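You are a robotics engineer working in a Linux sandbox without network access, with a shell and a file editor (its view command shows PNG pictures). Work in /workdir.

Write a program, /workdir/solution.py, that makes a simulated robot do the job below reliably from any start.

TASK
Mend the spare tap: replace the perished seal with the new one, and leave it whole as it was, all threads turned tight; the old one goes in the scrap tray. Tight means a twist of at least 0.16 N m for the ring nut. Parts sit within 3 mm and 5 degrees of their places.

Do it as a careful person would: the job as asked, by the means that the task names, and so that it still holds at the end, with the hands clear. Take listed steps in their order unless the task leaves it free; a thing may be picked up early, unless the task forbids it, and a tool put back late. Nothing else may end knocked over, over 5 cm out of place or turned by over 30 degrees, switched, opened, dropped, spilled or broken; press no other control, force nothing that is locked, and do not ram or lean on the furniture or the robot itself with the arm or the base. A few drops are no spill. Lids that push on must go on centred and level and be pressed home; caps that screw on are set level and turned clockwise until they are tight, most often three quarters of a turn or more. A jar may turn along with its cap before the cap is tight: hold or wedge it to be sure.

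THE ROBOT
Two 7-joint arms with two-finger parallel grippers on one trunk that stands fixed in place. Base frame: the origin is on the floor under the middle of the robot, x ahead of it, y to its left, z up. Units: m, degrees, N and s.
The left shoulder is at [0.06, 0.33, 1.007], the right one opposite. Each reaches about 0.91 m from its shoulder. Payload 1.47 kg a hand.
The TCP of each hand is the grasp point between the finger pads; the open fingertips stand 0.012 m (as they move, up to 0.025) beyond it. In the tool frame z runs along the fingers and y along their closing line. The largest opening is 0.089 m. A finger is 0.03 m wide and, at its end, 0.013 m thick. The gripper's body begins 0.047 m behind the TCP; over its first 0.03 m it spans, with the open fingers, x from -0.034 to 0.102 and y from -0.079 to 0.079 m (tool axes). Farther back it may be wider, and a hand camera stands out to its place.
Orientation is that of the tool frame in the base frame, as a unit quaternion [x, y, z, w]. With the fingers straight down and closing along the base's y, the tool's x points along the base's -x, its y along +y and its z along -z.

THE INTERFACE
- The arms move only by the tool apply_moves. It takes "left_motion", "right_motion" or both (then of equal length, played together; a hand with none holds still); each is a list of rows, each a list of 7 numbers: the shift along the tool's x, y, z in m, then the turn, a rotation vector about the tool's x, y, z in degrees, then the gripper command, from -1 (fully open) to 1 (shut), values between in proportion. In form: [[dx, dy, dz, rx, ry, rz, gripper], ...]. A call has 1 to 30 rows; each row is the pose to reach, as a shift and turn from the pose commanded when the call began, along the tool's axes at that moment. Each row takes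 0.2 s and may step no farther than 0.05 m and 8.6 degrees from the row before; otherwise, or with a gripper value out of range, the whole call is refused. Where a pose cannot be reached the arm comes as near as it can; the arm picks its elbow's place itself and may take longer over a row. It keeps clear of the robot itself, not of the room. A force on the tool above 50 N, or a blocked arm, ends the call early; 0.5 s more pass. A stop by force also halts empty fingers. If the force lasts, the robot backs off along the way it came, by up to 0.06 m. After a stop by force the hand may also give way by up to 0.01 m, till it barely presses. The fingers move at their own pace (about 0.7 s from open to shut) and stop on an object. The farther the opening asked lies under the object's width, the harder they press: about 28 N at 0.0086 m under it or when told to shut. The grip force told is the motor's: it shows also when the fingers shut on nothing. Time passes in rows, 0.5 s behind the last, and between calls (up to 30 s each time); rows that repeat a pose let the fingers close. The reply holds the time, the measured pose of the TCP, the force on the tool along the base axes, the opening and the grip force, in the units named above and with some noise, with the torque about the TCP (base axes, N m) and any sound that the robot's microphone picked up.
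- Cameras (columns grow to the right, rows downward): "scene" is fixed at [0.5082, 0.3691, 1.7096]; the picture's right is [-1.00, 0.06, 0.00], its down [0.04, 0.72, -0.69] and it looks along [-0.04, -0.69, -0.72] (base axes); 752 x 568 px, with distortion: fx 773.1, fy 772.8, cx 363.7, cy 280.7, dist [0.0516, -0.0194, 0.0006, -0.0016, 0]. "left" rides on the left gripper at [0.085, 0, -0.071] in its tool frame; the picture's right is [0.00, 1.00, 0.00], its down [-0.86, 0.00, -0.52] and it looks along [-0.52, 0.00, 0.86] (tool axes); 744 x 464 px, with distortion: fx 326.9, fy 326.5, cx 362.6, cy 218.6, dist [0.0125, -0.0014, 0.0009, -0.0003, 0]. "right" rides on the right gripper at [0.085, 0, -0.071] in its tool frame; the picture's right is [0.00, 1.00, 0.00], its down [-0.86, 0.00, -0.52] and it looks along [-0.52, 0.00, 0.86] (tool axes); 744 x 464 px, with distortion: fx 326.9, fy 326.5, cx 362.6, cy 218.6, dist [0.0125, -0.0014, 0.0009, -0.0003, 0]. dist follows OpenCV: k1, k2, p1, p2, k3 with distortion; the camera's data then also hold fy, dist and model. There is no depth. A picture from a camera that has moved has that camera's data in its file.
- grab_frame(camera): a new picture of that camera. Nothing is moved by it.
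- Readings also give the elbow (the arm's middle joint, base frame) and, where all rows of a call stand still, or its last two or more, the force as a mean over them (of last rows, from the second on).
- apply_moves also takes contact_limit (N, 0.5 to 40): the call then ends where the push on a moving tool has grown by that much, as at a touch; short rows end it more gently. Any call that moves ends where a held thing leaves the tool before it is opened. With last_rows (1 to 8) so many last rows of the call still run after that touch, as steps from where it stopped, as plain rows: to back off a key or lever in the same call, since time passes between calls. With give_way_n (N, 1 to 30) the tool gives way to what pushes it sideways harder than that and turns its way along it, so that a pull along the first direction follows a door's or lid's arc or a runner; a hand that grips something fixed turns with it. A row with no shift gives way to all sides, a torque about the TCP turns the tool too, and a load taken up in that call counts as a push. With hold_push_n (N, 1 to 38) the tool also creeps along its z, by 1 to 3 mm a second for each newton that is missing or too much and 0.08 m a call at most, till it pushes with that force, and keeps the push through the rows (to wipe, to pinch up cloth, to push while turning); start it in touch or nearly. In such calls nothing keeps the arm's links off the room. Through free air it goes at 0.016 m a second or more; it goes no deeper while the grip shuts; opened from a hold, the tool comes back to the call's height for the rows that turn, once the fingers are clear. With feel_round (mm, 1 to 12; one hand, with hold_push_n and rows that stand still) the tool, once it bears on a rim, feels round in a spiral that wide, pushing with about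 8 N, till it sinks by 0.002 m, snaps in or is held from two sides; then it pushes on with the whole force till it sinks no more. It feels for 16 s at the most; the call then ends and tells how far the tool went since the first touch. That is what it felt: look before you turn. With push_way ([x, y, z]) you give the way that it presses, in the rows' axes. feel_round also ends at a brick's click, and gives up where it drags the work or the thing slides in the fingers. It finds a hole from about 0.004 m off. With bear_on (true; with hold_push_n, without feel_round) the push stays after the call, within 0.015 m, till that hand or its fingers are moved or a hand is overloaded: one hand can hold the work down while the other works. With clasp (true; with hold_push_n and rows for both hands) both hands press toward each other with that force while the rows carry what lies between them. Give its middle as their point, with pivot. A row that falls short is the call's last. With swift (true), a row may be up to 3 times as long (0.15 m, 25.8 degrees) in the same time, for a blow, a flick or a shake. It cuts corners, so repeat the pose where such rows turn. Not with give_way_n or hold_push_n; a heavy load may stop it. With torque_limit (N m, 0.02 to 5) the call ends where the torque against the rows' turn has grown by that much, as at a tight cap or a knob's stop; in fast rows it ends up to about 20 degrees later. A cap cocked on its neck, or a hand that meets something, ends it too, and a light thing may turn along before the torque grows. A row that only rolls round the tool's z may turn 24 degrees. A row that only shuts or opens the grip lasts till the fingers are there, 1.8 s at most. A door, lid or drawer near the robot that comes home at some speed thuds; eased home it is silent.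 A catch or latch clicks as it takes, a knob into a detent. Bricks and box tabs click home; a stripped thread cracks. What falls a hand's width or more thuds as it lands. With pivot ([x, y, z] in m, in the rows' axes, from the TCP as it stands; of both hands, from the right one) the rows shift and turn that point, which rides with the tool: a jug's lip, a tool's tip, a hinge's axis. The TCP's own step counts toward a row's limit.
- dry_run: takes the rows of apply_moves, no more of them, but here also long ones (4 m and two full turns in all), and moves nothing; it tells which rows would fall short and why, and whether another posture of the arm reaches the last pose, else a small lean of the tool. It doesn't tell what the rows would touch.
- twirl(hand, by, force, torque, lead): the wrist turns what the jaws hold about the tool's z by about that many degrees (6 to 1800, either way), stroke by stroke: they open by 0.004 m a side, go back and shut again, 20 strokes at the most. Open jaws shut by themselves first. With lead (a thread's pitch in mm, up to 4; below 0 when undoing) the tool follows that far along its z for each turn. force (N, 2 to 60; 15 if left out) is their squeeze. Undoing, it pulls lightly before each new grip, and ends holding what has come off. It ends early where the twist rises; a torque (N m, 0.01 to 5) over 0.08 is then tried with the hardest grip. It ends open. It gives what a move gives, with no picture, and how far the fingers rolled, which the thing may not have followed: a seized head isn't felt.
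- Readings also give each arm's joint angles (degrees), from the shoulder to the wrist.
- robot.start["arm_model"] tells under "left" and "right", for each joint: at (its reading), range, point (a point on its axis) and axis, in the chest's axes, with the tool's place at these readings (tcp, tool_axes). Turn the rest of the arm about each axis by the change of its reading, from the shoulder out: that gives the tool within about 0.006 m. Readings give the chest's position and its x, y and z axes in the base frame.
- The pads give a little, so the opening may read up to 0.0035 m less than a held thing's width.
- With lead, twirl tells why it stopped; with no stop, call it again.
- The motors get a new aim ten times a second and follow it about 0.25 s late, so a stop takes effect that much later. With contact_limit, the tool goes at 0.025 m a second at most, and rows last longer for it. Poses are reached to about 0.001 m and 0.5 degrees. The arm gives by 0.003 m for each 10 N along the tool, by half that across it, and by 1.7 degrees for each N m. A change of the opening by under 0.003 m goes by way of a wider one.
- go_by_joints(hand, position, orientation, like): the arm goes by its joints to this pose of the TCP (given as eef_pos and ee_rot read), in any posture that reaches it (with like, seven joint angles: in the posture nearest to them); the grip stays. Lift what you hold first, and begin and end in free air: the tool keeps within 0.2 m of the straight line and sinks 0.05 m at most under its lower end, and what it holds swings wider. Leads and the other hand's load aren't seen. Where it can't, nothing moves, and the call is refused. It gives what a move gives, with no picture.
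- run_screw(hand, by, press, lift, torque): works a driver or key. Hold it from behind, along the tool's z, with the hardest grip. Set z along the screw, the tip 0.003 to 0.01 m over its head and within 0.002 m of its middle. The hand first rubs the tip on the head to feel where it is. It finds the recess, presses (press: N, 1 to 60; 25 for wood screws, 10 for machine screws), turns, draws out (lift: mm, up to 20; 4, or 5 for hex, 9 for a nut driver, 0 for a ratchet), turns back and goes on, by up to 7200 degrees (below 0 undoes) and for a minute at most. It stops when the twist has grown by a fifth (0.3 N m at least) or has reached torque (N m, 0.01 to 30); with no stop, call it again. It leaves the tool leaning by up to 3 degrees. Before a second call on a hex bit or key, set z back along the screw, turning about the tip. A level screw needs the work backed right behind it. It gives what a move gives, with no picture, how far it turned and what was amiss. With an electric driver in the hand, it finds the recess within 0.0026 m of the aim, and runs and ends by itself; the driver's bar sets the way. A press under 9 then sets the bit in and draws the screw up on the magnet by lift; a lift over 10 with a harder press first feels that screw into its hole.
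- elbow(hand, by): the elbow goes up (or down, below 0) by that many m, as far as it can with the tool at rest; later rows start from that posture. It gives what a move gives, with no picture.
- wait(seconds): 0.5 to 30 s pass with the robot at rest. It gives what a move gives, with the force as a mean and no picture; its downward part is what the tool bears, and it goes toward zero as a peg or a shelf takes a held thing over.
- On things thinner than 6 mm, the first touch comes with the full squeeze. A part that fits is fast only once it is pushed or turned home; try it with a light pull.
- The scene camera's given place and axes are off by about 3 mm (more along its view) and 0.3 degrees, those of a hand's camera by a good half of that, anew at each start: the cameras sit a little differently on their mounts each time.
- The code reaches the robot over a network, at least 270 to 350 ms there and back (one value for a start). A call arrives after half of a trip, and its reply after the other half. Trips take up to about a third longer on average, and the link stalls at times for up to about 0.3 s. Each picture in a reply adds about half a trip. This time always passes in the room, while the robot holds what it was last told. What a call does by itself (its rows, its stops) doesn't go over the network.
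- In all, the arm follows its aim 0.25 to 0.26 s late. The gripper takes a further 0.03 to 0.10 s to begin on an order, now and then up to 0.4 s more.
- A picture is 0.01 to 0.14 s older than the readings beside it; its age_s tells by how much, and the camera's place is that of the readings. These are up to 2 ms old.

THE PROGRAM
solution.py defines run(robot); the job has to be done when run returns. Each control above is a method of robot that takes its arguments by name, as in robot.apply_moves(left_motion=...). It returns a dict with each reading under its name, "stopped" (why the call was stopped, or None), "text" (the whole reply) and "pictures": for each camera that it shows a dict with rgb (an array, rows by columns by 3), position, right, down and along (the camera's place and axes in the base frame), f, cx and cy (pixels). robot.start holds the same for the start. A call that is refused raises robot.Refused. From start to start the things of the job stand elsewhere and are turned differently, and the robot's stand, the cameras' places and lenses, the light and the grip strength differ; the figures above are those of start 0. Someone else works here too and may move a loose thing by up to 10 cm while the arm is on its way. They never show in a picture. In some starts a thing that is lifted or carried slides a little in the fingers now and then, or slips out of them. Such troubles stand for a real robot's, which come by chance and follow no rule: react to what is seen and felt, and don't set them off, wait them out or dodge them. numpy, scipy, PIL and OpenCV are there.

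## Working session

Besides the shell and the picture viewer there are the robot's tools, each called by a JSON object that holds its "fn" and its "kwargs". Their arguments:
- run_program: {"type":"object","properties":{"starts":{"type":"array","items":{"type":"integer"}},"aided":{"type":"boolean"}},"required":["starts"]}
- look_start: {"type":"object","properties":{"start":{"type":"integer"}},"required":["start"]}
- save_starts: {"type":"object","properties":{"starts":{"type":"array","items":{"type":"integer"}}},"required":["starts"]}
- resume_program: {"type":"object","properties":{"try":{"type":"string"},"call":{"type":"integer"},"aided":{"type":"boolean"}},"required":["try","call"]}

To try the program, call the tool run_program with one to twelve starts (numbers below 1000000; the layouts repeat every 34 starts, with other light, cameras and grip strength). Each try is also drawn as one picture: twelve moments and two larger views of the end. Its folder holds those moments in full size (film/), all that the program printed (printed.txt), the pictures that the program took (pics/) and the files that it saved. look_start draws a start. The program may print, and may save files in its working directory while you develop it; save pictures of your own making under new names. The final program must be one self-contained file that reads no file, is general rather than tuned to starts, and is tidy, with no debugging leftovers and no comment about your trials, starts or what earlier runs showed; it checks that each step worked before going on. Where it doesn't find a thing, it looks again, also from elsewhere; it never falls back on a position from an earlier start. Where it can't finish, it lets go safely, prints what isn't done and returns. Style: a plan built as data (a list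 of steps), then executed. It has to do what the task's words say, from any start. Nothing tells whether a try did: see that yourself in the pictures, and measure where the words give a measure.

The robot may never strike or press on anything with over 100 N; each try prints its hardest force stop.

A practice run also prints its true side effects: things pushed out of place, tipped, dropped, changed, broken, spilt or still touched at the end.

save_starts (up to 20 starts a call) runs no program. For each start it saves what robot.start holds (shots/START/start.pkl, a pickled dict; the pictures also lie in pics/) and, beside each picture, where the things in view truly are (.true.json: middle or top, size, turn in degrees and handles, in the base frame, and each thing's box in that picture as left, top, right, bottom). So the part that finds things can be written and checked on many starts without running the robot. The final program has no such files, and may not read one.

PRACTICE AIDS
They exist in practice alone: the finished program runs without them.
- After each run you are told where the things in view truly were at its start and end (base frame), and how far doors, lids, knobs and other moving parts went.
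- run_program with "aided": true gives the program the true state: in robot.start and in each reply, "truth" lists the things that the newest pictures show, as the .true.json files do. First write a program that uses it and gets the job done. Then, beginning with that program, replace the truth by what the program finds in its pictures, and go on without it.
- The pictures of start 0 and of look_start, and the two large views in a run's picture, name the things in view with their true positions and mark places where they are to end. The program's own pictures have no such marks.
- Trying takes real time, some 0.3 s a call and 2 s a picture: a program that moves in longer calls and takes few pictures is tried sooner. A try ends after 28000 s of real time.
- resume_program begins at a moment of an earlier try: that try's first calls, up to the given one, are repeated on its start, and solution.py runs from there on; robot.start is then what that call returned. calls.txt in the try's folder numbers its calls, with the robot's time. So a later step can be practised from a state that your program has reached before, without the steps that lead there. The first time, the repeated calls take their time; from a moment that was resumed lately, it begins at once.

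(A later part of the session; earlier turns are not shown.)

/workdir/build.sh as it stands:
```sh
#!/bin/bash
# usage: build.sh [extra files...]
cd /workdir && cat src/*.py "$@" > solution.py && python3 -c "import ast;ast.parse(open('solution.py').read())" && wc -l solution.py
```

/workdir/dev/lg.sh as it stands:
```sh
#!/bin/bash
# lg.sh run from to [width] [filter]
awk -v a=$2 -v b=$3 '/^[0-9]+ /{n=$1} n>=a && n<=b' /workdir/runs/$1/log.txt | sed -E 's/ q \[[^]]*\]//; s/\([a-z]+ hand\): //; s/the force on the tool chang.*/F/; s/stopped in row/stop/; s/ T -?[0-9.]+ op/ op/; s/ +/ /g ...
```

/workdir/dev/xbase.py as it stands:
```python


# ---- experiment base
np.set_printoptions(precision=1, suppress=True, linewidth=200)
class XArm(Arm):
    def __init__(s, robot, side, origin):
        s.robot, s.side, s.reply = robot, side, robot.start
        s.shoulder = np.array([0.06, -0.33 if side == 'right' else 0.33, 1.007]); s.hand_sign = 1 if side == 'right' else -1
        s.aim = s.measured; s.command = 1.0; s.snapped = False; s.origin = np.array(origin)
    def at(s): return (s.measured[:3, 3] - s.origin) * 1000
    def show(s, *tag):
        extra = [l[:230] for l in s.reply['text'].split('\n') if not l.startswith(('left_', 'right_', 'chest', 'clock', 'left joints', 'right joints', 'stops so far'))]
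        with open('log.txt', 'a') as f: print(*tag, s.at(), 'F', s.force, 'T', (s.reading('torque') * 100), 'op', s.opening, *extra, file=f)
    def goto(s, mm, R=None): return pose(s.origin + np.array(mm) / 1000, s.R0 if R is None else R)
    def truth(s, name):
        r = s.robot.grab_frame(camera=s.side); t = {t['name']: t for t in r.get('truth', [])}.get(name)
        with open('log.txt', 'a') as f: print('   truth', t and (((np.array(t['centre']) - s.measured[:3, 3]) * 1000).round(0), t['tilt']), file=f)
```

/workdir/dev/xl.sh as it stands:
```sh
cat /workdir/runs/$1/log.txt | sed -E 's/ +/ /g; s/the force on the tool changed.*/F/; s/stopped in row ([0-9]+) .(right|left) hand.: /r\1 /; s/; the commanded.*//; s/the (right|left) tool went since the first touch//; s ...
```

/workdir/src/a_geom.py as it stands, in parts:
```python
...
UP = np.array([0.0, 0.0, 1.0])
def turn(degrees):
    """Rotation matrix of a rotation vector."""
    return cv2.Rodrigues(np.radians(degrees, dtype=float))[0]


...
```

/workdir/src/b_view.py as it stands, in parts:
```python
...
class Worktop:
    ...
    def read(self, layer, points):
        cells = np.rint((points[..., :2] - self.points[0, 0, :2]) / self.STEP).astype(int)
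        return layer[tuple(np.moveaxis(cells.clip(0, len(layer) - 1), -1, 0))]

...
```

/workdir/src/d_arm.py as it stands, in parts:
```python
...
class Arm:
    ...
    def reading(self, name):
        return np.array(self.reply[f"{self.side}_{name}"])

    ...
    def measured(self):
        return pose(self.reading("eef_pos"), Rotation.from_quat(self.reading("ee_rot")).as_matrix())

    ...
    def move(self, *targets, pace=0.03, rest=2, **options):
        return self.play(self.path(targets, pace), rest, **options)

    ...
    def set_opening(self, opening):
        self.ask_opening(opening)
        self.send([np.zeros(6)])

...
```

```bash
cd /workdir; echo 0 > dev/count; cat > dev/x4.py <<'E'
def run(robot):
    n = int(open('/workdir/dev/count').read()); open('/workdir/dev/count', 'w').write(str(n + 1))
    A = XArm(robot, 'right', [0.44, -0.16, 0.9 + 0.0248]); A.R0 = turn(UP * (n // 2 * 25 - 30)) @ A.measured[:3, :3]
    A.set_opening(0.056 - (0.0035 if n % 2 else 0.05)); A.show('grip', A.reading('grasp_force'))
    try:
        A.move(A.goto([110, n, 175]), A.goto([130, n, 30]), pace=0.02); A.show('down')
        for k in range(6):
            A.move(A.goto([130, -100, 30]), A.goto([130, 40, 30]), pace=0.02); A.show('to and fro')
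    except Setback as e:
        A.show('LOST'); robot.wait(seconds=3)
    A.truth('tap shroud')
E
./build.sh dev/xbase.py dev/x4.py
```

```text
1768 solution.py
```

{"fn": "resume_program", "kwargs": {"try": "029_start172", "call": 37, "aided": true}}

```text
start 172: the program ran to its end; ended at 126 s after 4 calls; force stops 0; side effects: none; picture: runs/032_start172/film.png
truly, at the start (base frame, m): new seal middle [0.506, -0.038, 0.904], turned -44.0 degrees; swivel spout middle [0.44, -0.096, 1.0], turned -90.0 degrees; slip ring middle [0.44, -0.159, 1.014], turned -90.0 degrees; tap shroud middle [0.44, -0.16, 1.036], turned -90.0 degrees; tap handle middle [0.406, -0.16, 1.07], turned -90.0 degrees; perished seal middle [0.44, -0.16, 0.964], turned -90.0 degrees; scrap top [0.402, -0.313, 0.904], turned -148.0 degrees; kitchen scale tare button middle [0.694, 0.035, 0.919], slid to -0.0 (shut 0.0, open 0.002); kettle lid middle [0.791, -0.186, 1.115], turned to -0.0 degrees (shut 0.0, open 82.0); scrap tray middle [0.402, -0.313, 0.911], turned -148.0 degrees
truly, at the end (base frame, m): new seal middle [0.506, -0.038, 0.904], turned -44.0 degrees; swivel spout middle [0.44, -0.096, 1.0], turned -90.0 degrees; slip ring middle [0.44, -0.159, 1.014], turned -90.0 degrees; ring nut middle [0.44, -0.16, 1.026], turned -90.0 degrees; tap shroud middle [0.521, -0.268, 0.915], turned 100.0 degrees; tap handle middle [0.57, -0.369, 0.917], turned 91.0 degrees; perished seal middle [0.44, -0.16, 0.964], turned -90.0 degrees; scrap top [0.402, -0.313, 0.904], turned -148.0 degrees; kettle switch middle [0.693, -0.238, 0.938], turned to 0.0 degrees (shut 0.0, open 14.0); kettle middle [0.79, -0.214, 1.014], turned -90.0 degrees; scrap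 tray middle [0.402, -0.313, 0.911], turned -148.0 degrees; kettle base middle [0.79, -0.182, 0.911], turned -90.0 degrees; kettle lid middle [0.791, -0.186, 1.115], turned to -0.0 degrees (shut 0.0, open 82.0); kitchen scale tare button middle [0.694, 0.035, 0.919], slid to -0.0 (shut 0.0, open 0.002); teapot middle [0.75, -0.45, 0.959], turned -60.0 degrees; kitchen scale middle [0.78, 0.09, 0.909], turned -90.0 degrees
truly, parts that move: kitchen scale tare button slides from 0 (shut) to 2 (open) mm: -0 at the start, -0 to -0 on the way, -0 at the end; kettle lid turns from 0 (shut) to 82 (open) degrees: -0 at the start, -0 to -0 on the way, -0 at the end; kettle switch turns from 0 (shut) to 14 (open) degrees: 0 at the start, 0 to 0 on the way, 0 at the end
```

{"fn": "resume_program", "kwargs": {"try": "029_start172", "call": 37, "aided": true}}

```text
start 172: the program ran to its end; ended at 126 s after 4 calls; force stops 0; side effects: none; picture: runs/033_start172/film.png
truly, at the start (base frame, m): new seal middle [0.506, -0.038, 0.904], turned -44.0 degrees; swivel spout middle [0.44, -0.096, 1.0], turned -90.0 degrees; slip ring middle [0.44, -0.159, 1.014], turned -90.0 degrees; tap shroud middle [0.44, -0.16, 1.036], turned -90.0 degrees; tap handle middle [0.406, -0.16, 1.07], turned -90.0 degrees; perished seal middle [0.44, -0.16, 0.964], turned -90.0 degrees; scrap top [0.402, -0.313, 0.904], turned -148.0 degrees; kitchen scale tare button middle [0.694, 0.035, 0.919], slid to -0.0 (shut 0.0, open 0.002); kettle lid middle [0.791, -0.186, 1.115], turned to -0.0 degrees (shut 0.0, open 82.0); scrap tray middle [0.402, -0.313, 0.911], turned -148.0 degrees
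truly, at the end (base frame, m): new seal middle [0.506, -0.038, 0.904], turned -44.0 degrees; swivel spout middle [0.44, -0.096, 1.0], turned -90.0 degrees; slip ring middle [0.44, -0.159, 1.014], turned -90.0 degrees; ring nut middle [0.44, -0.16, 1.026], turned -90.0 degrees; tap shroud middle [0.589, 0.055, 0.915], turned -129.0 degrees; tap handle middle [0.57, -0.369, 0.917], turned 91.0 degrees; perished seal middle [0.44, -0.16, 0.964], turned -90.0 degrees; scrap top [0.402, -0.313, 0.904], turned -148.0 degrees; kettle switch middle [0.693, -0.238, 0.938], turned to 0.0 degrees (shut 0.0, open 14.0); kettle middle [0.79, -0.214, 1.014], turned -90.0 degrees; scrap tray middle [0.402, -0.313, 0.911], turned -148.0 degrees; kettle lid middle [0.791, -0.186, 1.115], turned to -0.0 degrees (shut 0.0, open 82.0); kettle base middle [0.79, -0.182, 0.911], turned -90.0 degrees; kitchen scale tare button middle [0.694, 0.035, 0.919], slid to -0.0 (shut 0.0, open 0.002); teapot middle [0.75, -0.45, 0.959], turned -60.0 degrees; kitchen scale middle [0.78, 0.09, 0.909], turned -90.0 degrees
truly, parts that move: kitchen scale tare button slides from 0 (shut) to 2 (open) mm: -0 at the start, -0 to -0 on the way, -0 at the end; kettle lid turns from 0 (shut) to 82 (open) degrees: -0 at the start, -0 to -0 on the way, -0 at the end; kettle switch turns from 0 (shut) to 14 (open) degrees: 0 at the start, 0 to 0 on the way, 0 at the end
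```

{"fn": "resume_program", "kwargs": {"try": "029_start172", "call": 37, "aided": true}}

```text
start 172: the program ran to its end; ended at 126 s after 4 calls; force stops 0; side effects: none; picture: runs/034_start172/film.png
truly, at the start (base frame, m): new seal middle [0.506, -0.038, 0.904], turned -44.0 degrees; swivel spout middle [0.44, -0.096, 1.0], turned -90.0 degrees; slip ring middle [0.44, -0.159, 1.014], turned -90.0 degrees; tap shroud middle [0.44, -0.16, 1.036], turned -90.0 degrees; tap handle middle [0.406, -0.16, 1.07], turned -90.0 degrees; perished seal middle [0.44, -0.16, 0.964], turned -90.0 degrees; scrap top [0.402, -0.313, 0.904], turned -148.0 degrees; kitchen scale tare button middle [0.694, 0.035, 0.919], slid to -0.0 (shut 0.0, open 0.002); kettle lid middle [0.791, -0.186, 1.115], turned to -0.0 degrees (shut 0.0, open 82.0); scrap tray middle [0.402, -0.313, 0.911], turned -148.0 degrees
truly, at the end (base frame, m): new seal middle [0.506, -0.036, 0.904], turned -43.0 degrees; swivel spout middle [0.44, -0.096, 1.0], turned -90.0 degrees; slip ring middle [0.44, -0.159, 1.014], turned -90.0 degrees; ring nut middle [0.44, -0.16, 1.026], turned -90.0 degrees; tap shroud middle [0.531, -0.082, 0.915], turned -103.0 degrees; tap handle middle [0.57, -0.369, 0.917], turned 91.0 degrees; perished seal middle [0.44, -0.16, 0.964], turned -90.0 degrees; scrap top [0.402, -0.313, 0.904], turned -148.0 degrees; kettle switch middle [0.693, -0.238, 0.938], turned to 0.0 degrees (shut 0.0, open 14.0); kettle middle [0.79, -0.214, 1.014], turned -90.0 degrees; scrap tray middle [0.402, -0.313, 0.911], turned -148.0 degrees; kitchen scale tare button middle [0.694, 0.035, 0.919], slid to -0.0 (shut 0.0, open 0.002); kettle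 base middle [0.79, -0.182, 0.911], turned -90.0 degrees; kettle lid middle [0.791, -0.186, 1.115], turned to -0.0 degrees (shut 0.0, open 82.0); teapot middle [0.75, -0.45, 0.959], turned -60.0 degrees; kitchen scale middle [0.78, 0.09, 0.909], turned -90.0 degrees
truly, parts that move: kitchen scale tare button slides from 0 (shut) to 2 (open) mm: -0 at the start, -0 to -0 on the way, -0 at the end; kettle lid turns from 0 (shut) to 82 (open) degrees: -0 at the start, -0 to -0 on the way, -0 at the end; kettle switch turns from 0 (shut) to 14 (open) degrees: 0 at the start, 0 to 0 on the way, 0 at the end
```

{"fn": "resume_program", "kwargs": {"try": "029_start172", "call": 37, "aided": true}}

```text
start 172: the program ran to its end; ended at 126 s after 4 calls; force stops 0; side effects: none; picture: runs/035_start172/film.png
truly, at the start (base frame, m): new seal middle [0.506, -0.038, 0.904], turned -44.0 degrees; swivel spout middle [0.44, -0.096, 1.0], turned -90.0 degrees; slip ring middle [0.44, -0.159, 1.014], turned -90.0 degrees; tap shroud middle [0.44, -0.16, 1.036], turned -90.0 degrees; tap handle middle [0.406, -0.16, 1.07], turned -90.0 degrees; perished seal middle [0.44, -0.16, 0.964], turned -90.0 degrees; scrap top [0.402, -0.313, 0.904], turned -148.0 degrees; kitchen scale tare button middle [0.694, 0.035, 0.919], slid to -0.0 (shut 0.0, open 0.002); kettle lid middle [0.791, -0.186, 1.115], turned to -0.0 degrees (shut 0.0, open 82.0); scrap tray middle [0.402, -0.313, 0.911], turned -148.0 degrees
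truly, at the end (base frame, m): new seal middle [0.506, -0.038, 0.904], turned -44.0 degrees; swivel spout middle [0.44, -0.096, 1.0], turned -90.0 degrees; slip ring middle [0.44, -0.159, 1.014], turned -90.0 degrees; ring nut middle [0.44, -0.16, 1.026], turned -90.0 degrees; tap shroud middle [0.584, -0.226, 0.915], turned 148.0 degrees; tap handle middle [0.57, -0.369, 0.917], turned 91.0 degrees; perished seal middle [0.44, -0.16, 0.964], turned -90.0 degrees; scrap top [0.402, -0.313, 0.904], turned -148.0 degrees; kettle switch middle [0.693, -0.238, 0.938], turned to 0.0 degrees (shut 0.0, open 14.0); kettle middle [0.79, -0.214, 1.014], turned -90.0 degrees; scrap tray middle [0.402, -0.313, 0.911], turned -148.0 degrees; kitchen scale tare button middle [0.694, 0.035, 0.919], slid to -0.0 (shut 0.0, open 0.002); kettle lid middle [0.791, -0.186, 1.115], turned to -0.0 degrees (shut 0.0, open 82.0); kettle base middle [0.79, -0.182, 0.911], turned -90.0 degrees; teapot middle [0.75, -0.45, 0.959], turned -60.0 degrees; kitchen scale middle [0.78, 0.09, 0.909], turned -90.0 degrees
truly, parts that move: kitchen scale tare button slides from 0 (shut) to 2 (open) mm: -0 at the start, -0 to -0 on the way, -0 at the end; kettle lid turns from 0 (shut) to 82 (open) degrees: -0 at the start, -0 to -0 on the way, -0 at the end; kettle switch turns from 0 (shut) to 14 (open) degrees: 0 at the start, 0 to 0 on the way, 0 at the end
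```

{"fn": "resume_program", "kwargs": {"try": "029_start172", "call": 37, "aided": true}}

```text
start 172: the program ran to its end; ended at 126 s after 4 calls; force stops 0; side effects: none; picture: runs/036_start172/film.png
truly, at the start (base frame, m): new seal middle [0.506, -0.038, 0.904], turned -44.0 degrees; swivel spout middle [0.44, -0.096, 1.0], turned -90.0 degrees; slip ring middle [0.44, -0.159, 1.014], turned -90.0 degrees; tap shroud middle [0.44, -0.16, 1.036], turned -90.0 degrees; tap handle middle [0.406, -0.16, 1.07], turned -90.0 degrees; perished seal middle [0.44, -0.16, 0.964], turned -90.0 degrees; scrap top [0.402, -0.313, 0.904], turned -148.0 degrees; kitchen scale tare button middle [0.694, 0.035, 0.919], slid to -0.0 (shut 0.0, open 0.002); kettle lid middle [0.791, -0.186, 1.115], turned to -0.0 degrees (shut 0.0, open 82.0); scrap tray middle [0.402, -0.313, 0.911], turned -148.0 degrees
truly, at the end (base frame, m): new seal middle [0.506, -0.038, 0.904], turned -44.0 degrees; swivel spout middle [0.44, -0.096, 1.0], turned -90.0 degrees; slip ring middle [0.44, -0.159, 1.014], turned -90.0 degrees; ring nut middle [0.44, -0.16, 1.026], turned -90.0 degrees; tap shroud middle [0.416, -0.053, 0.915], turned 176.0 degrees; tap handle middle [0.57, -0.369, 0.917], turned 91.0 degrees; perished seal middle [0.44, -0.16, 0.964], turned -90.0 degrees; scrap top [0.402, -0.313, 0.904], turned -148.0 degrees; kettle switch middle [0.693, -0.238, 0.938], turned to 0.0 degrees (shut 0.0, open 14.0); kettle middle [0.79, -0.214, 1.014], turned -90.0 degrees; scrap tray middle [0.402, -0.313, 0.911], turned -148.0 degrees; kitchen scale tare button middle [0.694, 0.035, 0.919], slid to -0.0 (shut 0.0, open 0.002); kettle base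 middle [0.79, -0.182, 0.911], turned -90.0 degrees; kettle lid middle [0.791, -0.186, 1.115], turned to -0.0 degrees (shut 0.0, open 82.0); kitchen scale middle [0.78, 0.09, 0.909], turned -90.0 degrees; teapot middle [0.75, -0.45, 0.959], turned -60.0 degrees
truly, parts that move: kitchen scale tare button slides from 0 (shut) to 2 (open) mm: -0 at the start, -0 to -0 on the way, -0 at the end; kettle lid turns from 0 (shut) to 82 (open) degrees: -0 at the start, -0 to -0 on the way, -0 at the end; kettle switch turns from 0 (shut) to 14 (open) degrees: 0 at the start, 0 to 0 on the way, 0 at the end
```

{"fn": "resume_program", "kwargs": {"try": "029_start172", "call": 37, "aided": true}}

```text
start 172: the program ran to its end; ended at 126 s after 4 calls; force stops 0; side effects: none; picture: runs/037_start172/film.png
truly, at the start (base frame, m): new seal middle [0.506, -0.038, 0.904], turned -44.0 degrees; swivel spout middle [0.44, -0.096, 1.0], turned -90.0 degrees; slip ring middle [0.44, -0.159, 1.014], turned -90.0 degrees; tap shroud middle [0.44, -0.16, 1.036], turned -90.0 degrees; tap handle middle [0.406, -0.16, 1.07], turned -90.0 degrees; perished seal middle [0.44, -0.16, 0.964], turned -90.0 degrees; scrap top [0.402, -0.313, 0.904], turned -148.0 degrees; kitchen scale tare button middle [0.694, 0.035, 0.919], slid to -0.0 (shut 0.0, open 0.002); kettle lid middle [0.791, -0.186, 1.115], turned to -0.0 degrees (shut 0.0, open 82.0); scrap tray middle [0.402, -0.313, 0.911], turned -148.0 degrees
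truly, at the end (base frame, m): new seal middle [0.506, -0.038, 0.904], turned -44.0 degrees; swivel spout middle [0.44, -0.096, 1.0], turned -90.0 degrees; slip ring middle [0.44, -0.159, 1.014], turned -90.0 degrees; ring nut middle [0.44, -0.16, 1.026], turned -90.0 degrees; tap shroud middle [0.648, -0.319, 0.915], turned -78.0 degrees; tap handle middle [0.57, -0.369, 0.917], turned 91.0 degrees; perished seal middle [0.44, -0.16, 0.964], turned -90.0 degrees; scrap top [0.402, -0.313, 0.904], turned -148.0 degrees; kettle switch middle [0.693, -0.238, 0.938], turned to 0.0 degrees (shut 0.0, open 14.0); kettle middle [0.79, -0.214, 1.014], turned -90.0 degrees; scrap tray middle [0.402, -0.313, 0.911], turned -148.0 degrees; kitchen scale tare button middle [0.694, 0.035, 0.919], slid to -0.0 (shut 0.0, open 0.002); kettle lid middle [0.791, -0.186, 1.115], turned to -0.0 degrees (shut 0.0, open 82.0); kettle base middle [0.79, -0.182, 0.911], turned -90.0 degrees; kitchen scale middle [0.78, 0.09, 0.909], turned -90.0 degrees; teapot middle [0.75, -0.45, 0.959], turned -60.0 degrees
truly, parts that move: kitchen scale tare button slides from 0 (shut) to 2 (open) mm: -0 at the start, -0 to -0 on the way, -0 at the end; kettle lid turns from 0 (shut) to 82 (open) degrees: -0 at the start, -0 to -0 on the way, -0 at the end; kettle switch turns from 0 (shut) to 14 (open) degrees: 0 at the start, 0 to 0 on the way, 0 at the end
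```

```bash
cd /workdir; for r in 032 033 034 035 036 037; do dev/xl.sh ${r}_start172 | cut -c1-60 | tr '\n' ' '; echo; done
```

```text
grip 27.8 [-0.7 -0.6 175.6] F [0.2 -0.1 -0.2] T [3. 2. 0.] o LOST [121.5 0.4 87.3] F [0.1 -0.6 -1.3] T [-2. 3. 2.] op 068  truth (([-40., -108., -97.]), 180) 
grip 7.1 [-0.7 -0.5 175.5] F [0.1 -0.1 -0.2] T [3. 2. 0.] op LOST [122. 1.1 86.3] F [0.3 -0.1 -0.8] T [0. -2. 0.] op 519   truth (([27., 214., -96.]), 0) 
grip 27.8 [-0.7 -0.6 175.6] F [0.2 -0.1 -0.2] T [3. 2. 0.] o LOST [121.4 2.2 86.8] F [0.1 -0.6 -1.3] T [-3. 4. 2.] op 068  truth (([-30., 76., -97.]), 0) 
grip 7.0 [-0.7 -0.6 175.5] F [0.2 -0.1 -0.2] T [3. 2. 0.] op LOST [121.5 3.3 87.6] F [0.2 -0.5 -1.4] T [-3. 4. 2.] op 524  truth (([22., -69., -97.]), 180) 
grip 27.8 [-0.7 -0.6 175.6] F [0.2 -0.1 -0.2] T [3. 2. 0.] o LOST [121.3 4.3 86.5] F [0.1 -0.6 -1.3] T [-3. 4. 2.] op 064  truth (([-145., 103., -96.]), 180) 
grip 7.0 [-0.7 -0.6 175.5] F [0.2 -0.1 -0.2] T [3. 2. 0.] op LOST [122.3 5.3 87.9] F [0.2 -0.5 -1.6] T [-3. 4. 2.] op 524  truth (([86., -164., -98.]), 0) 
```

```bash
cd /workdir; cat runs/022_start149/printed.txt | cut -c1-100; dev/lg.sh 022_start149 218 345 120 "sight shroud .*(err|None)|hold|STEP|!!|^[0-9]+ 1 | c " | grep -v "None" | awk '!/sight/ || !/ 0\.[0-5][0-9]?\] err/' | cut -c1-118 | head -110
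```

```text
#41 Setback (drill handle): induced drop
#76 Setback (drill handle): induced drop
#135 Setback (drill handle): induced drop
#150 Setback (drill handle): the handle slipped out of the fingers
#208 Setback (take the shroud off): stopped in row 4 (right hand): the held thing left the tool; the
#241 Setback (take the shroud off): the shroud is not standing up
#262 Setback (take the shroud off): the shroud slipped out of the fingers
#292 Setback (take the shroud off): the shroud is not standing up
#313 Setback (take the shroud off): the shroud is not standing up
#352 Setback (drill shroud): induced drop
#474 Setback (drill shroud): the shroud will not stand upright
#506 Setback (drill shroud): induced drop
#531 The tap is mended.
218 p49 sight shroud [0.354 -0.1133 0.9303] t180 y180.0 [0.63 0.81 1. 0.95] err [-0. -0.3 -0.2] T180
220 p50 sight shroud [0.3545 -0.113 0.9308] t180 y180.0 [0.7 0.73 1. 0.99] err [0.5 0. 0.3] T180
222 1 [0.3532 -0.1055 0.974] y100 l36 F [0.1 -0.3 -0.4] op 0.0744
223 14 c [0.3533 -0.1058 0.9292] y100 l36 F [0.2 0.1 0.] op 0.0739
224 1 [0.3533 -0.1058 0.9292] y100 l36 F [-0.1 0.1 -0.1] op 0.0551
 hold shroud [0. 0. 0.] [0. -0. -0.] True
232 9 c [0.4002 -0.2234 0.9353] y-26 l61 F [0.5 -0.2 0.7] op 0.0551 stop 6 F
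233 1 [0.4002 -0.2234 0.9353] y-26 l61 F [-0.1 0.1 0.1] op 0.0706
241 p53 sight shroud [0.4491 -0.2393 0.9305] t180 y180.0 [0.66 0.94 1. 1.03] err [0.1 -0.3 0.] T180
!! Setback (take the shroud off): the shroud is not standing up
STEP take the shroud off 2
242 1 [0.4195 -0.2197 1.0835] y60 l0 F [-0. 0.1 -0.] op 0.0706
244 p54 sight shroud [0.4492 -0.2394 0.9306] t180 y180.0 [0.7 0.94 1. 1.08] err [0.2 -0.4 0.1] T180
247 p55 sight shroud [0.4487 -0.2388 0.931] t180 y180.0 [0.58 0.82 1. 0.91] err [-0.3 0.2 0.5] T180
249 1 [0.4431 -0.2443 0.9738] y-140 l36 F [-0.1 0.4 0.3] op 0.0745
250 14 c [0.4426 -0.2438 0.9288] y-140 l36 F [0.3 -0.3 0.5] op 0.0745
251 1 [0.4425 -0.2439 0.9287] y-140 l36 F [0.1 -0.2 0.] op 0.055
 hold shroud [0. 0. 0.] [-0. -0. -0.] True
262 9 c [0.3901 -0.2036 0.9307] y-44 l61 F [-0.6 0.7 0.4] op 0.0322 stop 8 F
!! Setback (take the shroud off): the shroud slipped out of the fingers
STEP take the shroud off 3
263 1 [0.39 -0.2038 0.9308] y-44 l61 F [-0.1 0.2 0.1] op 0.0701
269 p59 sight shroud [0.4681 -0.241 0.9302] t180 y180.0 [0.62 0.95 1. 1.] err [0.1 -0. -0.3] T180
271 p60 sight shroud [0.4679 -0.2411 0.9309] t180 y180.0 [0.57 0.82 1. 0.9] err [-0.1 -0.1 0.4] T180
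273 1 [0.4606 -0.2453 0.9735] y-150 l36 F [0.1 -0.7 -0.3] op 0.074
274 14 c [0.4604 -0.2457 0.9284] y-150 l36 F [0.1 -0.1 -0.2] op 0.074
275 1 [0.4607 -0.2457 0.9286] y-150 l36 F [-0.5 0. 1.5] op 0.055
 hold shroud [0. 0. 0.] [-0. -0. -0.] True
282 9 c [0.4062 -0.2476 0.933] y-51 l61 F [-0.3 -0.3 0.4] op 0.0545 stop 7 F
283 1 [0.4062 -0.2476 0.9329] y-51 l61 F [-0.3 0. 0.2] op 0.0696
292 p63 sight shroud [0.4597 -0.3093 0.9301] t180 y180.0 [0.62 0.94 1. 0.99] err [0.7 -0.3 -0.4] T180
!! Setback (take the shroud off): the shroud is not standing up
STEP take the shroud off 4
293 1 [0.4035 -0.2544 1.0843] y150 l0 F [-0.1 -0.4 0.2] op 0.0696
295 p64 sight shroud [0.4596 -0.3092 0.9305] t180 y180.0 [0.6 0.92 1. 0.97] err [0.6 -0.2 0.] T180
297 p65 sight shroud [0.4592 -0.3091 0.9305] t180 y180.0 [0.66 0.88 1. 1.02] err [0.2 -0.1 0.] T180
299 1 [0.4629 -0.3064 0.9749] y40 l24 F [-0.3 0.9 -0.6] op 0.0738
300 14 c [0.4632 -0.3056 0.9291] y40 l24 F [-0.2 -0.2 -0.5] op 0.0738
301 1 [0.4632 -0.3055 0.9292] y40 l24 F [-0.2 0.2 0.2] op 0.0547
303 p66 sight shroud [0.4595 -0.3093 1.0074] t180 y-179.9 [0.48 0.98 0.97 0.87] err [0.4 -0.4 -0.1] T180
 hold shroud [-0.3 0.6 -0.2] [0. 0. -0.] True
306 9 c [0.407 -0.233 0.9347] y-75 l62 F [0.5 -0.5 0.4] op 0.0547 stop 7 F
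307 1 [0.407 -0.233 0.9347] y-75 l62 F [-0.1 0. 0.3] op 0.0701
313 p68 sight shroud [0.4259 -0.2287 0.9319] t85 y117.6 [0.31 0.99 1. 0.71] err [-6.8 3.1 6.3] T90
!! Setback (take the shroud off): the shroud is not standing up
STEP take the shroud off 5
314 1 [0.4164 -0.1357 1.1008] y-90 l40 F [0. -0.1 0.1] op 0.0701
316 p69 sight shroud [0.4074 -0.2274 0.9277] t90 y-156.7 [0.42 0.72 1. 0.71] err [-5.5 -2.7 0.7] T90
318 p70 sight shroud [0.412 -0.2251 0.927] t90 y-153.9 [0.45 0.84 1. 0.79] err [-0.2 -0. 0.] T90
320 1 [0.4204 -0.2436 0.9834] y-64 l30 F [-1. -0.3 -0.8] op 0.074
321 14 c [0.4205 -0.2437 0.9392] y-64 l30 F [0.3 -0.4 -0.2] op 0.074
322 1 [0.4205 -0.2437 0.9393] y-64 l30 F [0.2 0.1 0.1] op 0.0549
324 p71 sight shroud [0.4117 -0.2247 1.0048] t90 y-153.9 [0.44 0.48 1. 0.63] err [-0.4 0.4 -0.2] T90
 hold shroud [-0.5 0.3 0.1] [0. 0. -0.] True
331 9 c [0.4046 -0.2245 0.9247] y-25 l58 F [-0.1 -0.3 -0.1] op 0.0549 stop 6 F
332 1 [0.4046 -0.2245 0.9246] y-25 l58 F [-0.3 -0.3 -0.1] op 0.0701
335 p72 sight shroud [0.4135 -0.2282 0.9025] t2 y-114.9 [0.64 0.95 1. 1.02] err [-1.1 0.6 3.] T0
STEP drill shroud 0
338 p73 sight shroud [0.4141 -0.2287 0.9004] t2 y-114.9 [0.6 0.95 1. 0.98] err [-0.5 0.1 0.9] T0
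341 1 [0.4156 -0.2291 0.9728] y20 l2 F [0.3 -0.3 0.8] op 0.0741
342 14 c [0.4149 -0.2295 0.9267] y20 l2 F [0.2 -0.3 0.] op 0.0741
343 1 [0.415 -0.2295 0.9266] y20 l2 F [0.2 -0.1 -0.1] op 0.0545
345 p74 sight shroud [0.4136 -0.229 0.9758] t2 y-114.9 [0.52 0.86 1. 0.87] err [-1. -0.2 -0.7] T0
 hold shroud [-0.7 0.2 0.8] [-0. -0. 0.] False
```

```bash
cd /workdir; cat dev/mock.py | cut -c1-220; head -30 dev/fall.py | cut -c1-200
```

```text
"""planner test: the real Job with a fake arm and no perception, on a real worktop map moved to each layout"""
import sys,json,pickle,time,glob
exec(open('/workdir/dev/off.py').read()); VERBOSE[0]=False
def note_sighting(*a): pass
class R:
    Refused=KeyError
    def __init__(s,st): s.start=st
def layout(s):
    th={}
    for c in ['scene','left','right']:
        for t in json.load(open(f'/workdir/shots/{s}/pics/000_{c}.true.json'))['things']: th[t['name']]=t
    return th
def real_map(run):
    import os; f=f'/workdir/dev/maps/map_{run}.npy'
    if not os.path.exists(f): np.save(f,bench_at(shots(run),8,True).worktop.margin>0)
    return np.load(f)
class Fake(Arm):
    def send(s,rows,**o):
        j=s.job; a=s.aim; s.calls+=1
        for r in rows:
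            h=a@nudge(np.array(r))
            if 'contact_limit' in o and j.held and h[2,3]<a[2,3]:
                P=h@j.hold; near=np.hypot(*(P[:2,3]-j.bench.axis[:2]))<.02
                floor=.9+j.held.seat+THREAD_LENGTH*(j.held.name=='ring nut') if near else .9+P[2,3]-apply(P,j.held.shape.faces)[...,2].min()
                if P[2,3]<floor-.0005: s.aim=raised(h,floor-P[2,3]); s.snapped=True; return True
            s.aim=h; s.rows+=1; s.q=s.follow(s.q,h); L=s.linkage(s.q); e=s.hand_sign*(s.shoulder-L[2][3])[1]
            if s.q[5]<s.q6[0]: s.q6=(round(s.q[5]),s.step[1],round(np.linalg.norm(swing_and_yaw(h)[0])))
            if e>s.eo[0]: s.eo=(round(float(e),3),s.step)
            if (s.q<s.model['range'][:,0]).any() or (s.q>s.model['range'][:,1]).any(): s.lim.add((str(s.step),int(np.argmax(np.maximum(s.model['range'][:,0]-s.q,s.q-s.model['range'][:,1])))+1))
            if j.bench.worktop is None: continue
            wall=((L[2][3:]-j.bench.axis)@s.right).max()
            if wall>s.wall[0]: s.wall=(round(float(wall),3),s.step[1],'j%d'%(4+((L[2][3:]-j.bench.axis)@s.right).argmax()),'l%d'%np.linalg.norm(swing_and_yaw(h)[0]),'held' if j.held else '')
            if not s.reaches(h): s.far+=1
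            c=np.maximum(*j.gaps(apply(h,hand_points(j.width if j.held else round(j.width+.014,3))),j.held or s.target)).min()
            if c<s.worst[0]: s.worst=(round(float(c),3),s.step)
        return False
    def set_opening(s,o): s.op=o
    def reading(s,n): return s.q if n=='joint angles' else Arm.reading(s,n)
    def change_posture(s,t,like): s.q=np.array(like); s.aim=t; s.tucks+=1
    def look(s):
        v=type('V',(),{})(); v.hand=s.aim; v.pose=s.aim@s.camera; v.opening=s.opening; return v
    opening=property(lambda s:s.job.width if s.op==0 else s.op)
    measured=property(lambda s:s.aim if hasattr(s,'aim') else Arm.measured.fget(s))
def setup(s,run='017_start67'):
    st=pickle.load(open(f'/workdir/shots/{s}/start.pkl','rb')); th=layout(s); j=Job(R(st)); b=j.bench
    T=np.r_[th['perished seal']['centre'][:2],.9]; rot=45 if T[1]>0 else 0
    j.arm=a=Fake(R(st),'left' if rot else 'right'); a.job=j; a.rows=a.far=a.calls=0; a.worst=(1,''); a.wall=(0,''); a.op=.089; a.right=heading(rot-90)
    a.tucks=0; a.q6=(180,); a.eo=(0,''); a.lim=set(); a.step='survey'; a.target=None; azimuth=a.azimuth(T)
    src=open('/workdir/src/h_job.py').read(); import textwrap
    exec(textwrap.dedent(src[src.index('        arm.unfold('):src.index('        arm.mount, level')]),dict(globals(),arm=a,stand=T,azimuth=azimuth,views=[],self=j))
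    b.tap.pose=upright(T,90+rot); b.tray.pose=upright(np.r_[th['scrap']['top'][:2],.9],th['scrap']['yaw'])
    b.parts['spout'].yaw=90+rot; b.parts['handle'].yaw=180+rot
    for p in b.parts.values(): p.pose=b.seat(p)
    b.parts['new seal'].pose=upright(np.r_[th['new seal']['centre'][:2],.9])
    w=b.worktop=Worktop.__new__(Worktop); w.points=grid(T,.5,.002); w.bare=real_map('017_start58' if rot else run); w.complete(b.columns(),a.shoulder)
    b.sight_post=lambda *x:None; b.in_fingers=lambda *x:False; b.confirm=lambda *x:True; b.sight_heading=lambda *x:True
    j.unscrew=lambda p:None; j.screw_on=lambda p:True
    return j,a,b,th
def mock(s,run):
    j,a,b,th=setup(s,run); log=[]; best=j.best
    def logged(options,but,*x):
        o=best(options,but,*x)
        if o.hands and but and but.name=='old seal' and not a.calls==j.__dict__.get('lc'): j.lc=a.calls; sw=swing_and_yaw(o.hands[0])[0]; np.linalg.norm(sw)>1 and log.append('l%d@%d'%(np.linalg.norm(sw),wrap(bearing(o.ha
        if o.room<.006: log.append((a.step[0][:4],but and but.name,round(o.room*1000) if o.hands else None))
        return o
    j.best=logged; t0=time.time(); snap=None
    j.keep_berth()
    for words,step,*n in PLAN[1:]:
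        a.step=(step.__name__,n); a.target=b.parts[n[0]] if n else None
        try: step(j,*(b.parts[x] for x in n))
        except Setback as e: print('  FAIL',a.step,repr(e)); break
        if words=='take the spout off': snap=draw_map(b)
    print(s,'rows',a.rows,'far',a.far,'tucks',a.tucks,'elbow',a.eo[0],'q6',a.q6,'wall',a.wall,a.lim or '','worst',a.worst if a.worst[0]<.003 else '','t %.1f'%(time.time()-t0),log,flush=True)
    return cv2.resize((draw_map(b) if snap is None else snap)[100:380,100:500],None,fx=.7,fy=.7,interpolation=cv2.INTER_AREA)
if __name__=='__main__':
    ss=[int(x) for x in sys.argv[1:]] or range(34)
    sheet([mock(s,['017_start100','017_start67'][s%2]) for s in ss],6,f'/tmp/m{ss[0]}.png')
"""planner test for fallen parts"""
exec(open('/workdir/dev/mock.py').read().split("if __name__")[0])
def settle_down(p,rng):
    up=p.pose[2,:3]; ang=[np.degrees(np.arccos(np.clip(up@r[2,:3],-1,1))) for r in p.rests]
    if p.round:
        t=np.degrees(np.arccos(np.clip(up[2],-1,1))); k=0 if t<50 else (1 if t>135 else 2) if p.name=='shroud' else 0
    else:
        ang=np.array(ang[:4]); ang[0]+=5; k=int(np.argmin(ang))
    r=p.rests[k]; A=p.pose[:3,:3]@r[:3,:3].T
    if p.round and k==2: yaw=bearing(p.pose[:3,2])-bearing(r[:3,2])
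    else: yaw=np.degrees(np.arctan2(A[1,0]-A[0,1],A[0,0]+A[1,1]))
    m=p.middle
    if k: yaw+=rng.normal()*(50 if p.name=='handle' else 10); m=m+rng.normal(size=3)*.015
    p.pose=upright(np.r_[m[:2],.9],yaw)@r
    return k
def trial(name,seed):
    rng=np.random.default_rng(seed); s=int(rng.integers(34)); j,a,b,th=setup(s,['017_start100','017_start67'][s%2]); j.keep_berth()
    order=['handle','shroud','ring nut','slip ring','spout']
    for n in order[:order.index(name)] if name in order else order:
        q=b.parts[n]; hold=np.linalg.inv(min(grips(q),key=lambda g:g[0])[1]); q.pose=j.choose_spot(q,hold,q.rests[0])@hold
    p=b.parts[name]; hold=np.linalg.inv(next(grips(p))[1]); goal=(j.choose_spot(p,hold,p.rests[0])@hold)[:3,3]
    cols=b.columns(p)
    while True:
        k=int(rng.integers(len(p.rests))); c=b.axis+rng.random()*(goal-b.axis)+rng.normal(size=3)*.06; c[2]=.9
        P=upright(c,rng.random()*360)@p.rests[k]; pts=apply(P,p.shape.spots)
        gap=np.maximum(cdist(pts[:,:2],cols[:,:2])-cols[:,2],pts[:,2:]-cols[:,3]).min()
        if gap>0 and b.worktop.read(b.worktop.margin,pts).min()>0: break
    p.pose=P; log=[]; a.unfold(tool(b.axis+[-.1,-.1,.28],a.azimuth(b.axis))); a.lim=set(); a.step=name; a.target=p; a.worst=(1,''); a.wall=(0,'')
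    cg=j.choose_grip; best=j.best; last=[None]
    def logged(*x): last[0]=best(*x); return last[0]
```

```bash
cd /workdir; export OMP_NUM_THREADS=1 OPENBLAS_NUM_THREADS=1; (time python3 dev/mock.py 0 1 2 3 4 5 6 7 8 9 10 11) 2>&1 | cut -c1-170
```

```text
0 rows 1426 far 0 tucks 3 elbow 0.026 q6 (26, ['old seal'], 35) wall (0.27, ['slip ring'], 'j7', 'l0', 'held')  worst (0.001, ('put_on', ['handle'])) t 34.7 ['l54@-52', '
1 rows 1437 far 0 tucks 1 elbow 0.025 q6 (31, ['spout'], 40) wall (0.295, ['spout'], 'j4', 'l39', '')  worst (0.001, ('put_on', ['handle'])) t 28.2 ['l55@-47', 'l35@-134'
2 rows 1528 far 0 tucks 7 elbow 0.027 q6 (23, ['old seal'], 55) wall (0.315, ['ring nut'], 'j7', 'l0', 'held')  worst (0.001, ('put_on', ['handle'])) t 39.5 ['l55@-39', '
3 rows 1529 far 0 tucks 4 elbow 0.027 q6 (24, ['old seal'], 25) wall (0.271, ['shroud'], 'j7', 'l0', 'held')  worst (0.001, ('put_on', ['handle'])) t 39.4 ['l55@-42', 'l2
4 rows 1438 far 0 tucks 5 elbow 0.028 q6 (34, ['old seal'], 45) wall (0.298, ['new seal'], 'j4', 'l16', '')  worst (0.001, ('put_on', ['handle'])) t 36.9 ['l55@-51', 'l44
5 rows 1446 far 0 tucks 4 elbow 0.022 q6 (28, ['spout'], 40) wall (0.33, ['slip ring'], 'j7', 'l0', 'held')  worst (0.001, ('put_on', ['handle'])) t 26.3 ['l55@-44', 'l35
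6 rows 1473 far 0 tucks 1 elbow 0.008 q6 (39, ['spout'], 40) wall (0.235, ['old seal'], 'j7', 'l10', '')  worst (0.001, ('put_on', ['handle'])) t 26.0 ['l54@-50', 'l25@-1
7 rows 1492 far 0 tucks 4 elbow 0.023 q6 (31, ['old seal'], 29) wall (0.3, ['ring nut'], 'j7', 'l0', 'held')  worst (0.001, ('put_on', ['handle'])) t 25.2 ['l54@-53', 'l2
8 rows 1446 far 0 tucks 2 elbow 0.016 q6 (46, ['spout'], 40) wall (0.299, ['handle'], 'j7', 'l0', 'held')  worst (0.001, ('put_on', ['handle'])) t 30.4 ['l55@-44', 'l25@-
9 rows 1414 far 0 tucks 3 elbow 0.023 q6 (26, ['old seal'], 25) wall (0.3, ['slip ring'], 'j7', 'l0', 'held')  worst (0.001, ('put_on', ['handle'])) t 27.4 ['l54@-50', 'l
10 rows 1444 far 0 tucks 5 elbow 0.028 q6 (25, ['old seal'], 33) wall (0.33, ['ring nut'], 'j7', 'l0', 'held')  worst (0.001, ('put_on', ['slip ring'])) t 31.0 ['l55@-42'
11 rows 1414 far 0 tucks 2 elbow 0.023 q6 (28, ['spout'], 40) wall (0.311, ['handle'], 'j7', 'l0', 'held')  worst (0.001, ('put_on', ['handle'])) t 35.0 ['l55@-45', 'l45@

real	6m48.071s
user	6m41.787s
sys	0m1.090s
```

```bash
cd /workdir && ls && ls src dev && cat build.sh && wc -l src/*.py
```

```text
build.sh
dev
pics
runs
shots
solution.py
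src
start0
tab.py
dev:
a1.py
acc.py
acc2.py
calshape.py
cam.py
count
data.py
e1.py
e2.py
e3.py
e4.py
e5.py
ed.py
fall.py
faultlist.py
faults.py
hooks.py
kin.py
lg.sh
lib0.py
m1.py
maps
mock.py
mont.py
off.py
params.json
probe.py
s1.py
shp.py
stubs.py
t1.py
t2.py
t3.py
t4.py
tcol.py
tfp.py
thold.py
tseek.py
vz.py
x1.py
x2.py
x3.py
x4.py
xbase.py
xl.sh

src:
a_geom.py
b_view.py
bb_shape.py
c_parts.py
d_arm.py
e_bench.py
f_scout.py
g_handler.py
h_job.py
#!/bin/bash
# usage: build.sh [extra files...]
cd /workdir && cat src/*.py "$@" > solution.py && python3 -c "import ast;ast.parse(open('solution.py').read())" && wc -l solution.py
  117 src/a_geom.py
  179 src/b_view.py
  174 src/bb_shape.py
  150 src/c_parts.py
  285 src/d_arm.py
  167 src/e_bench.py
  159 src/f_scout.py
  300 src/g_handler.py
  209 src/h_job.py
 1740 total
```

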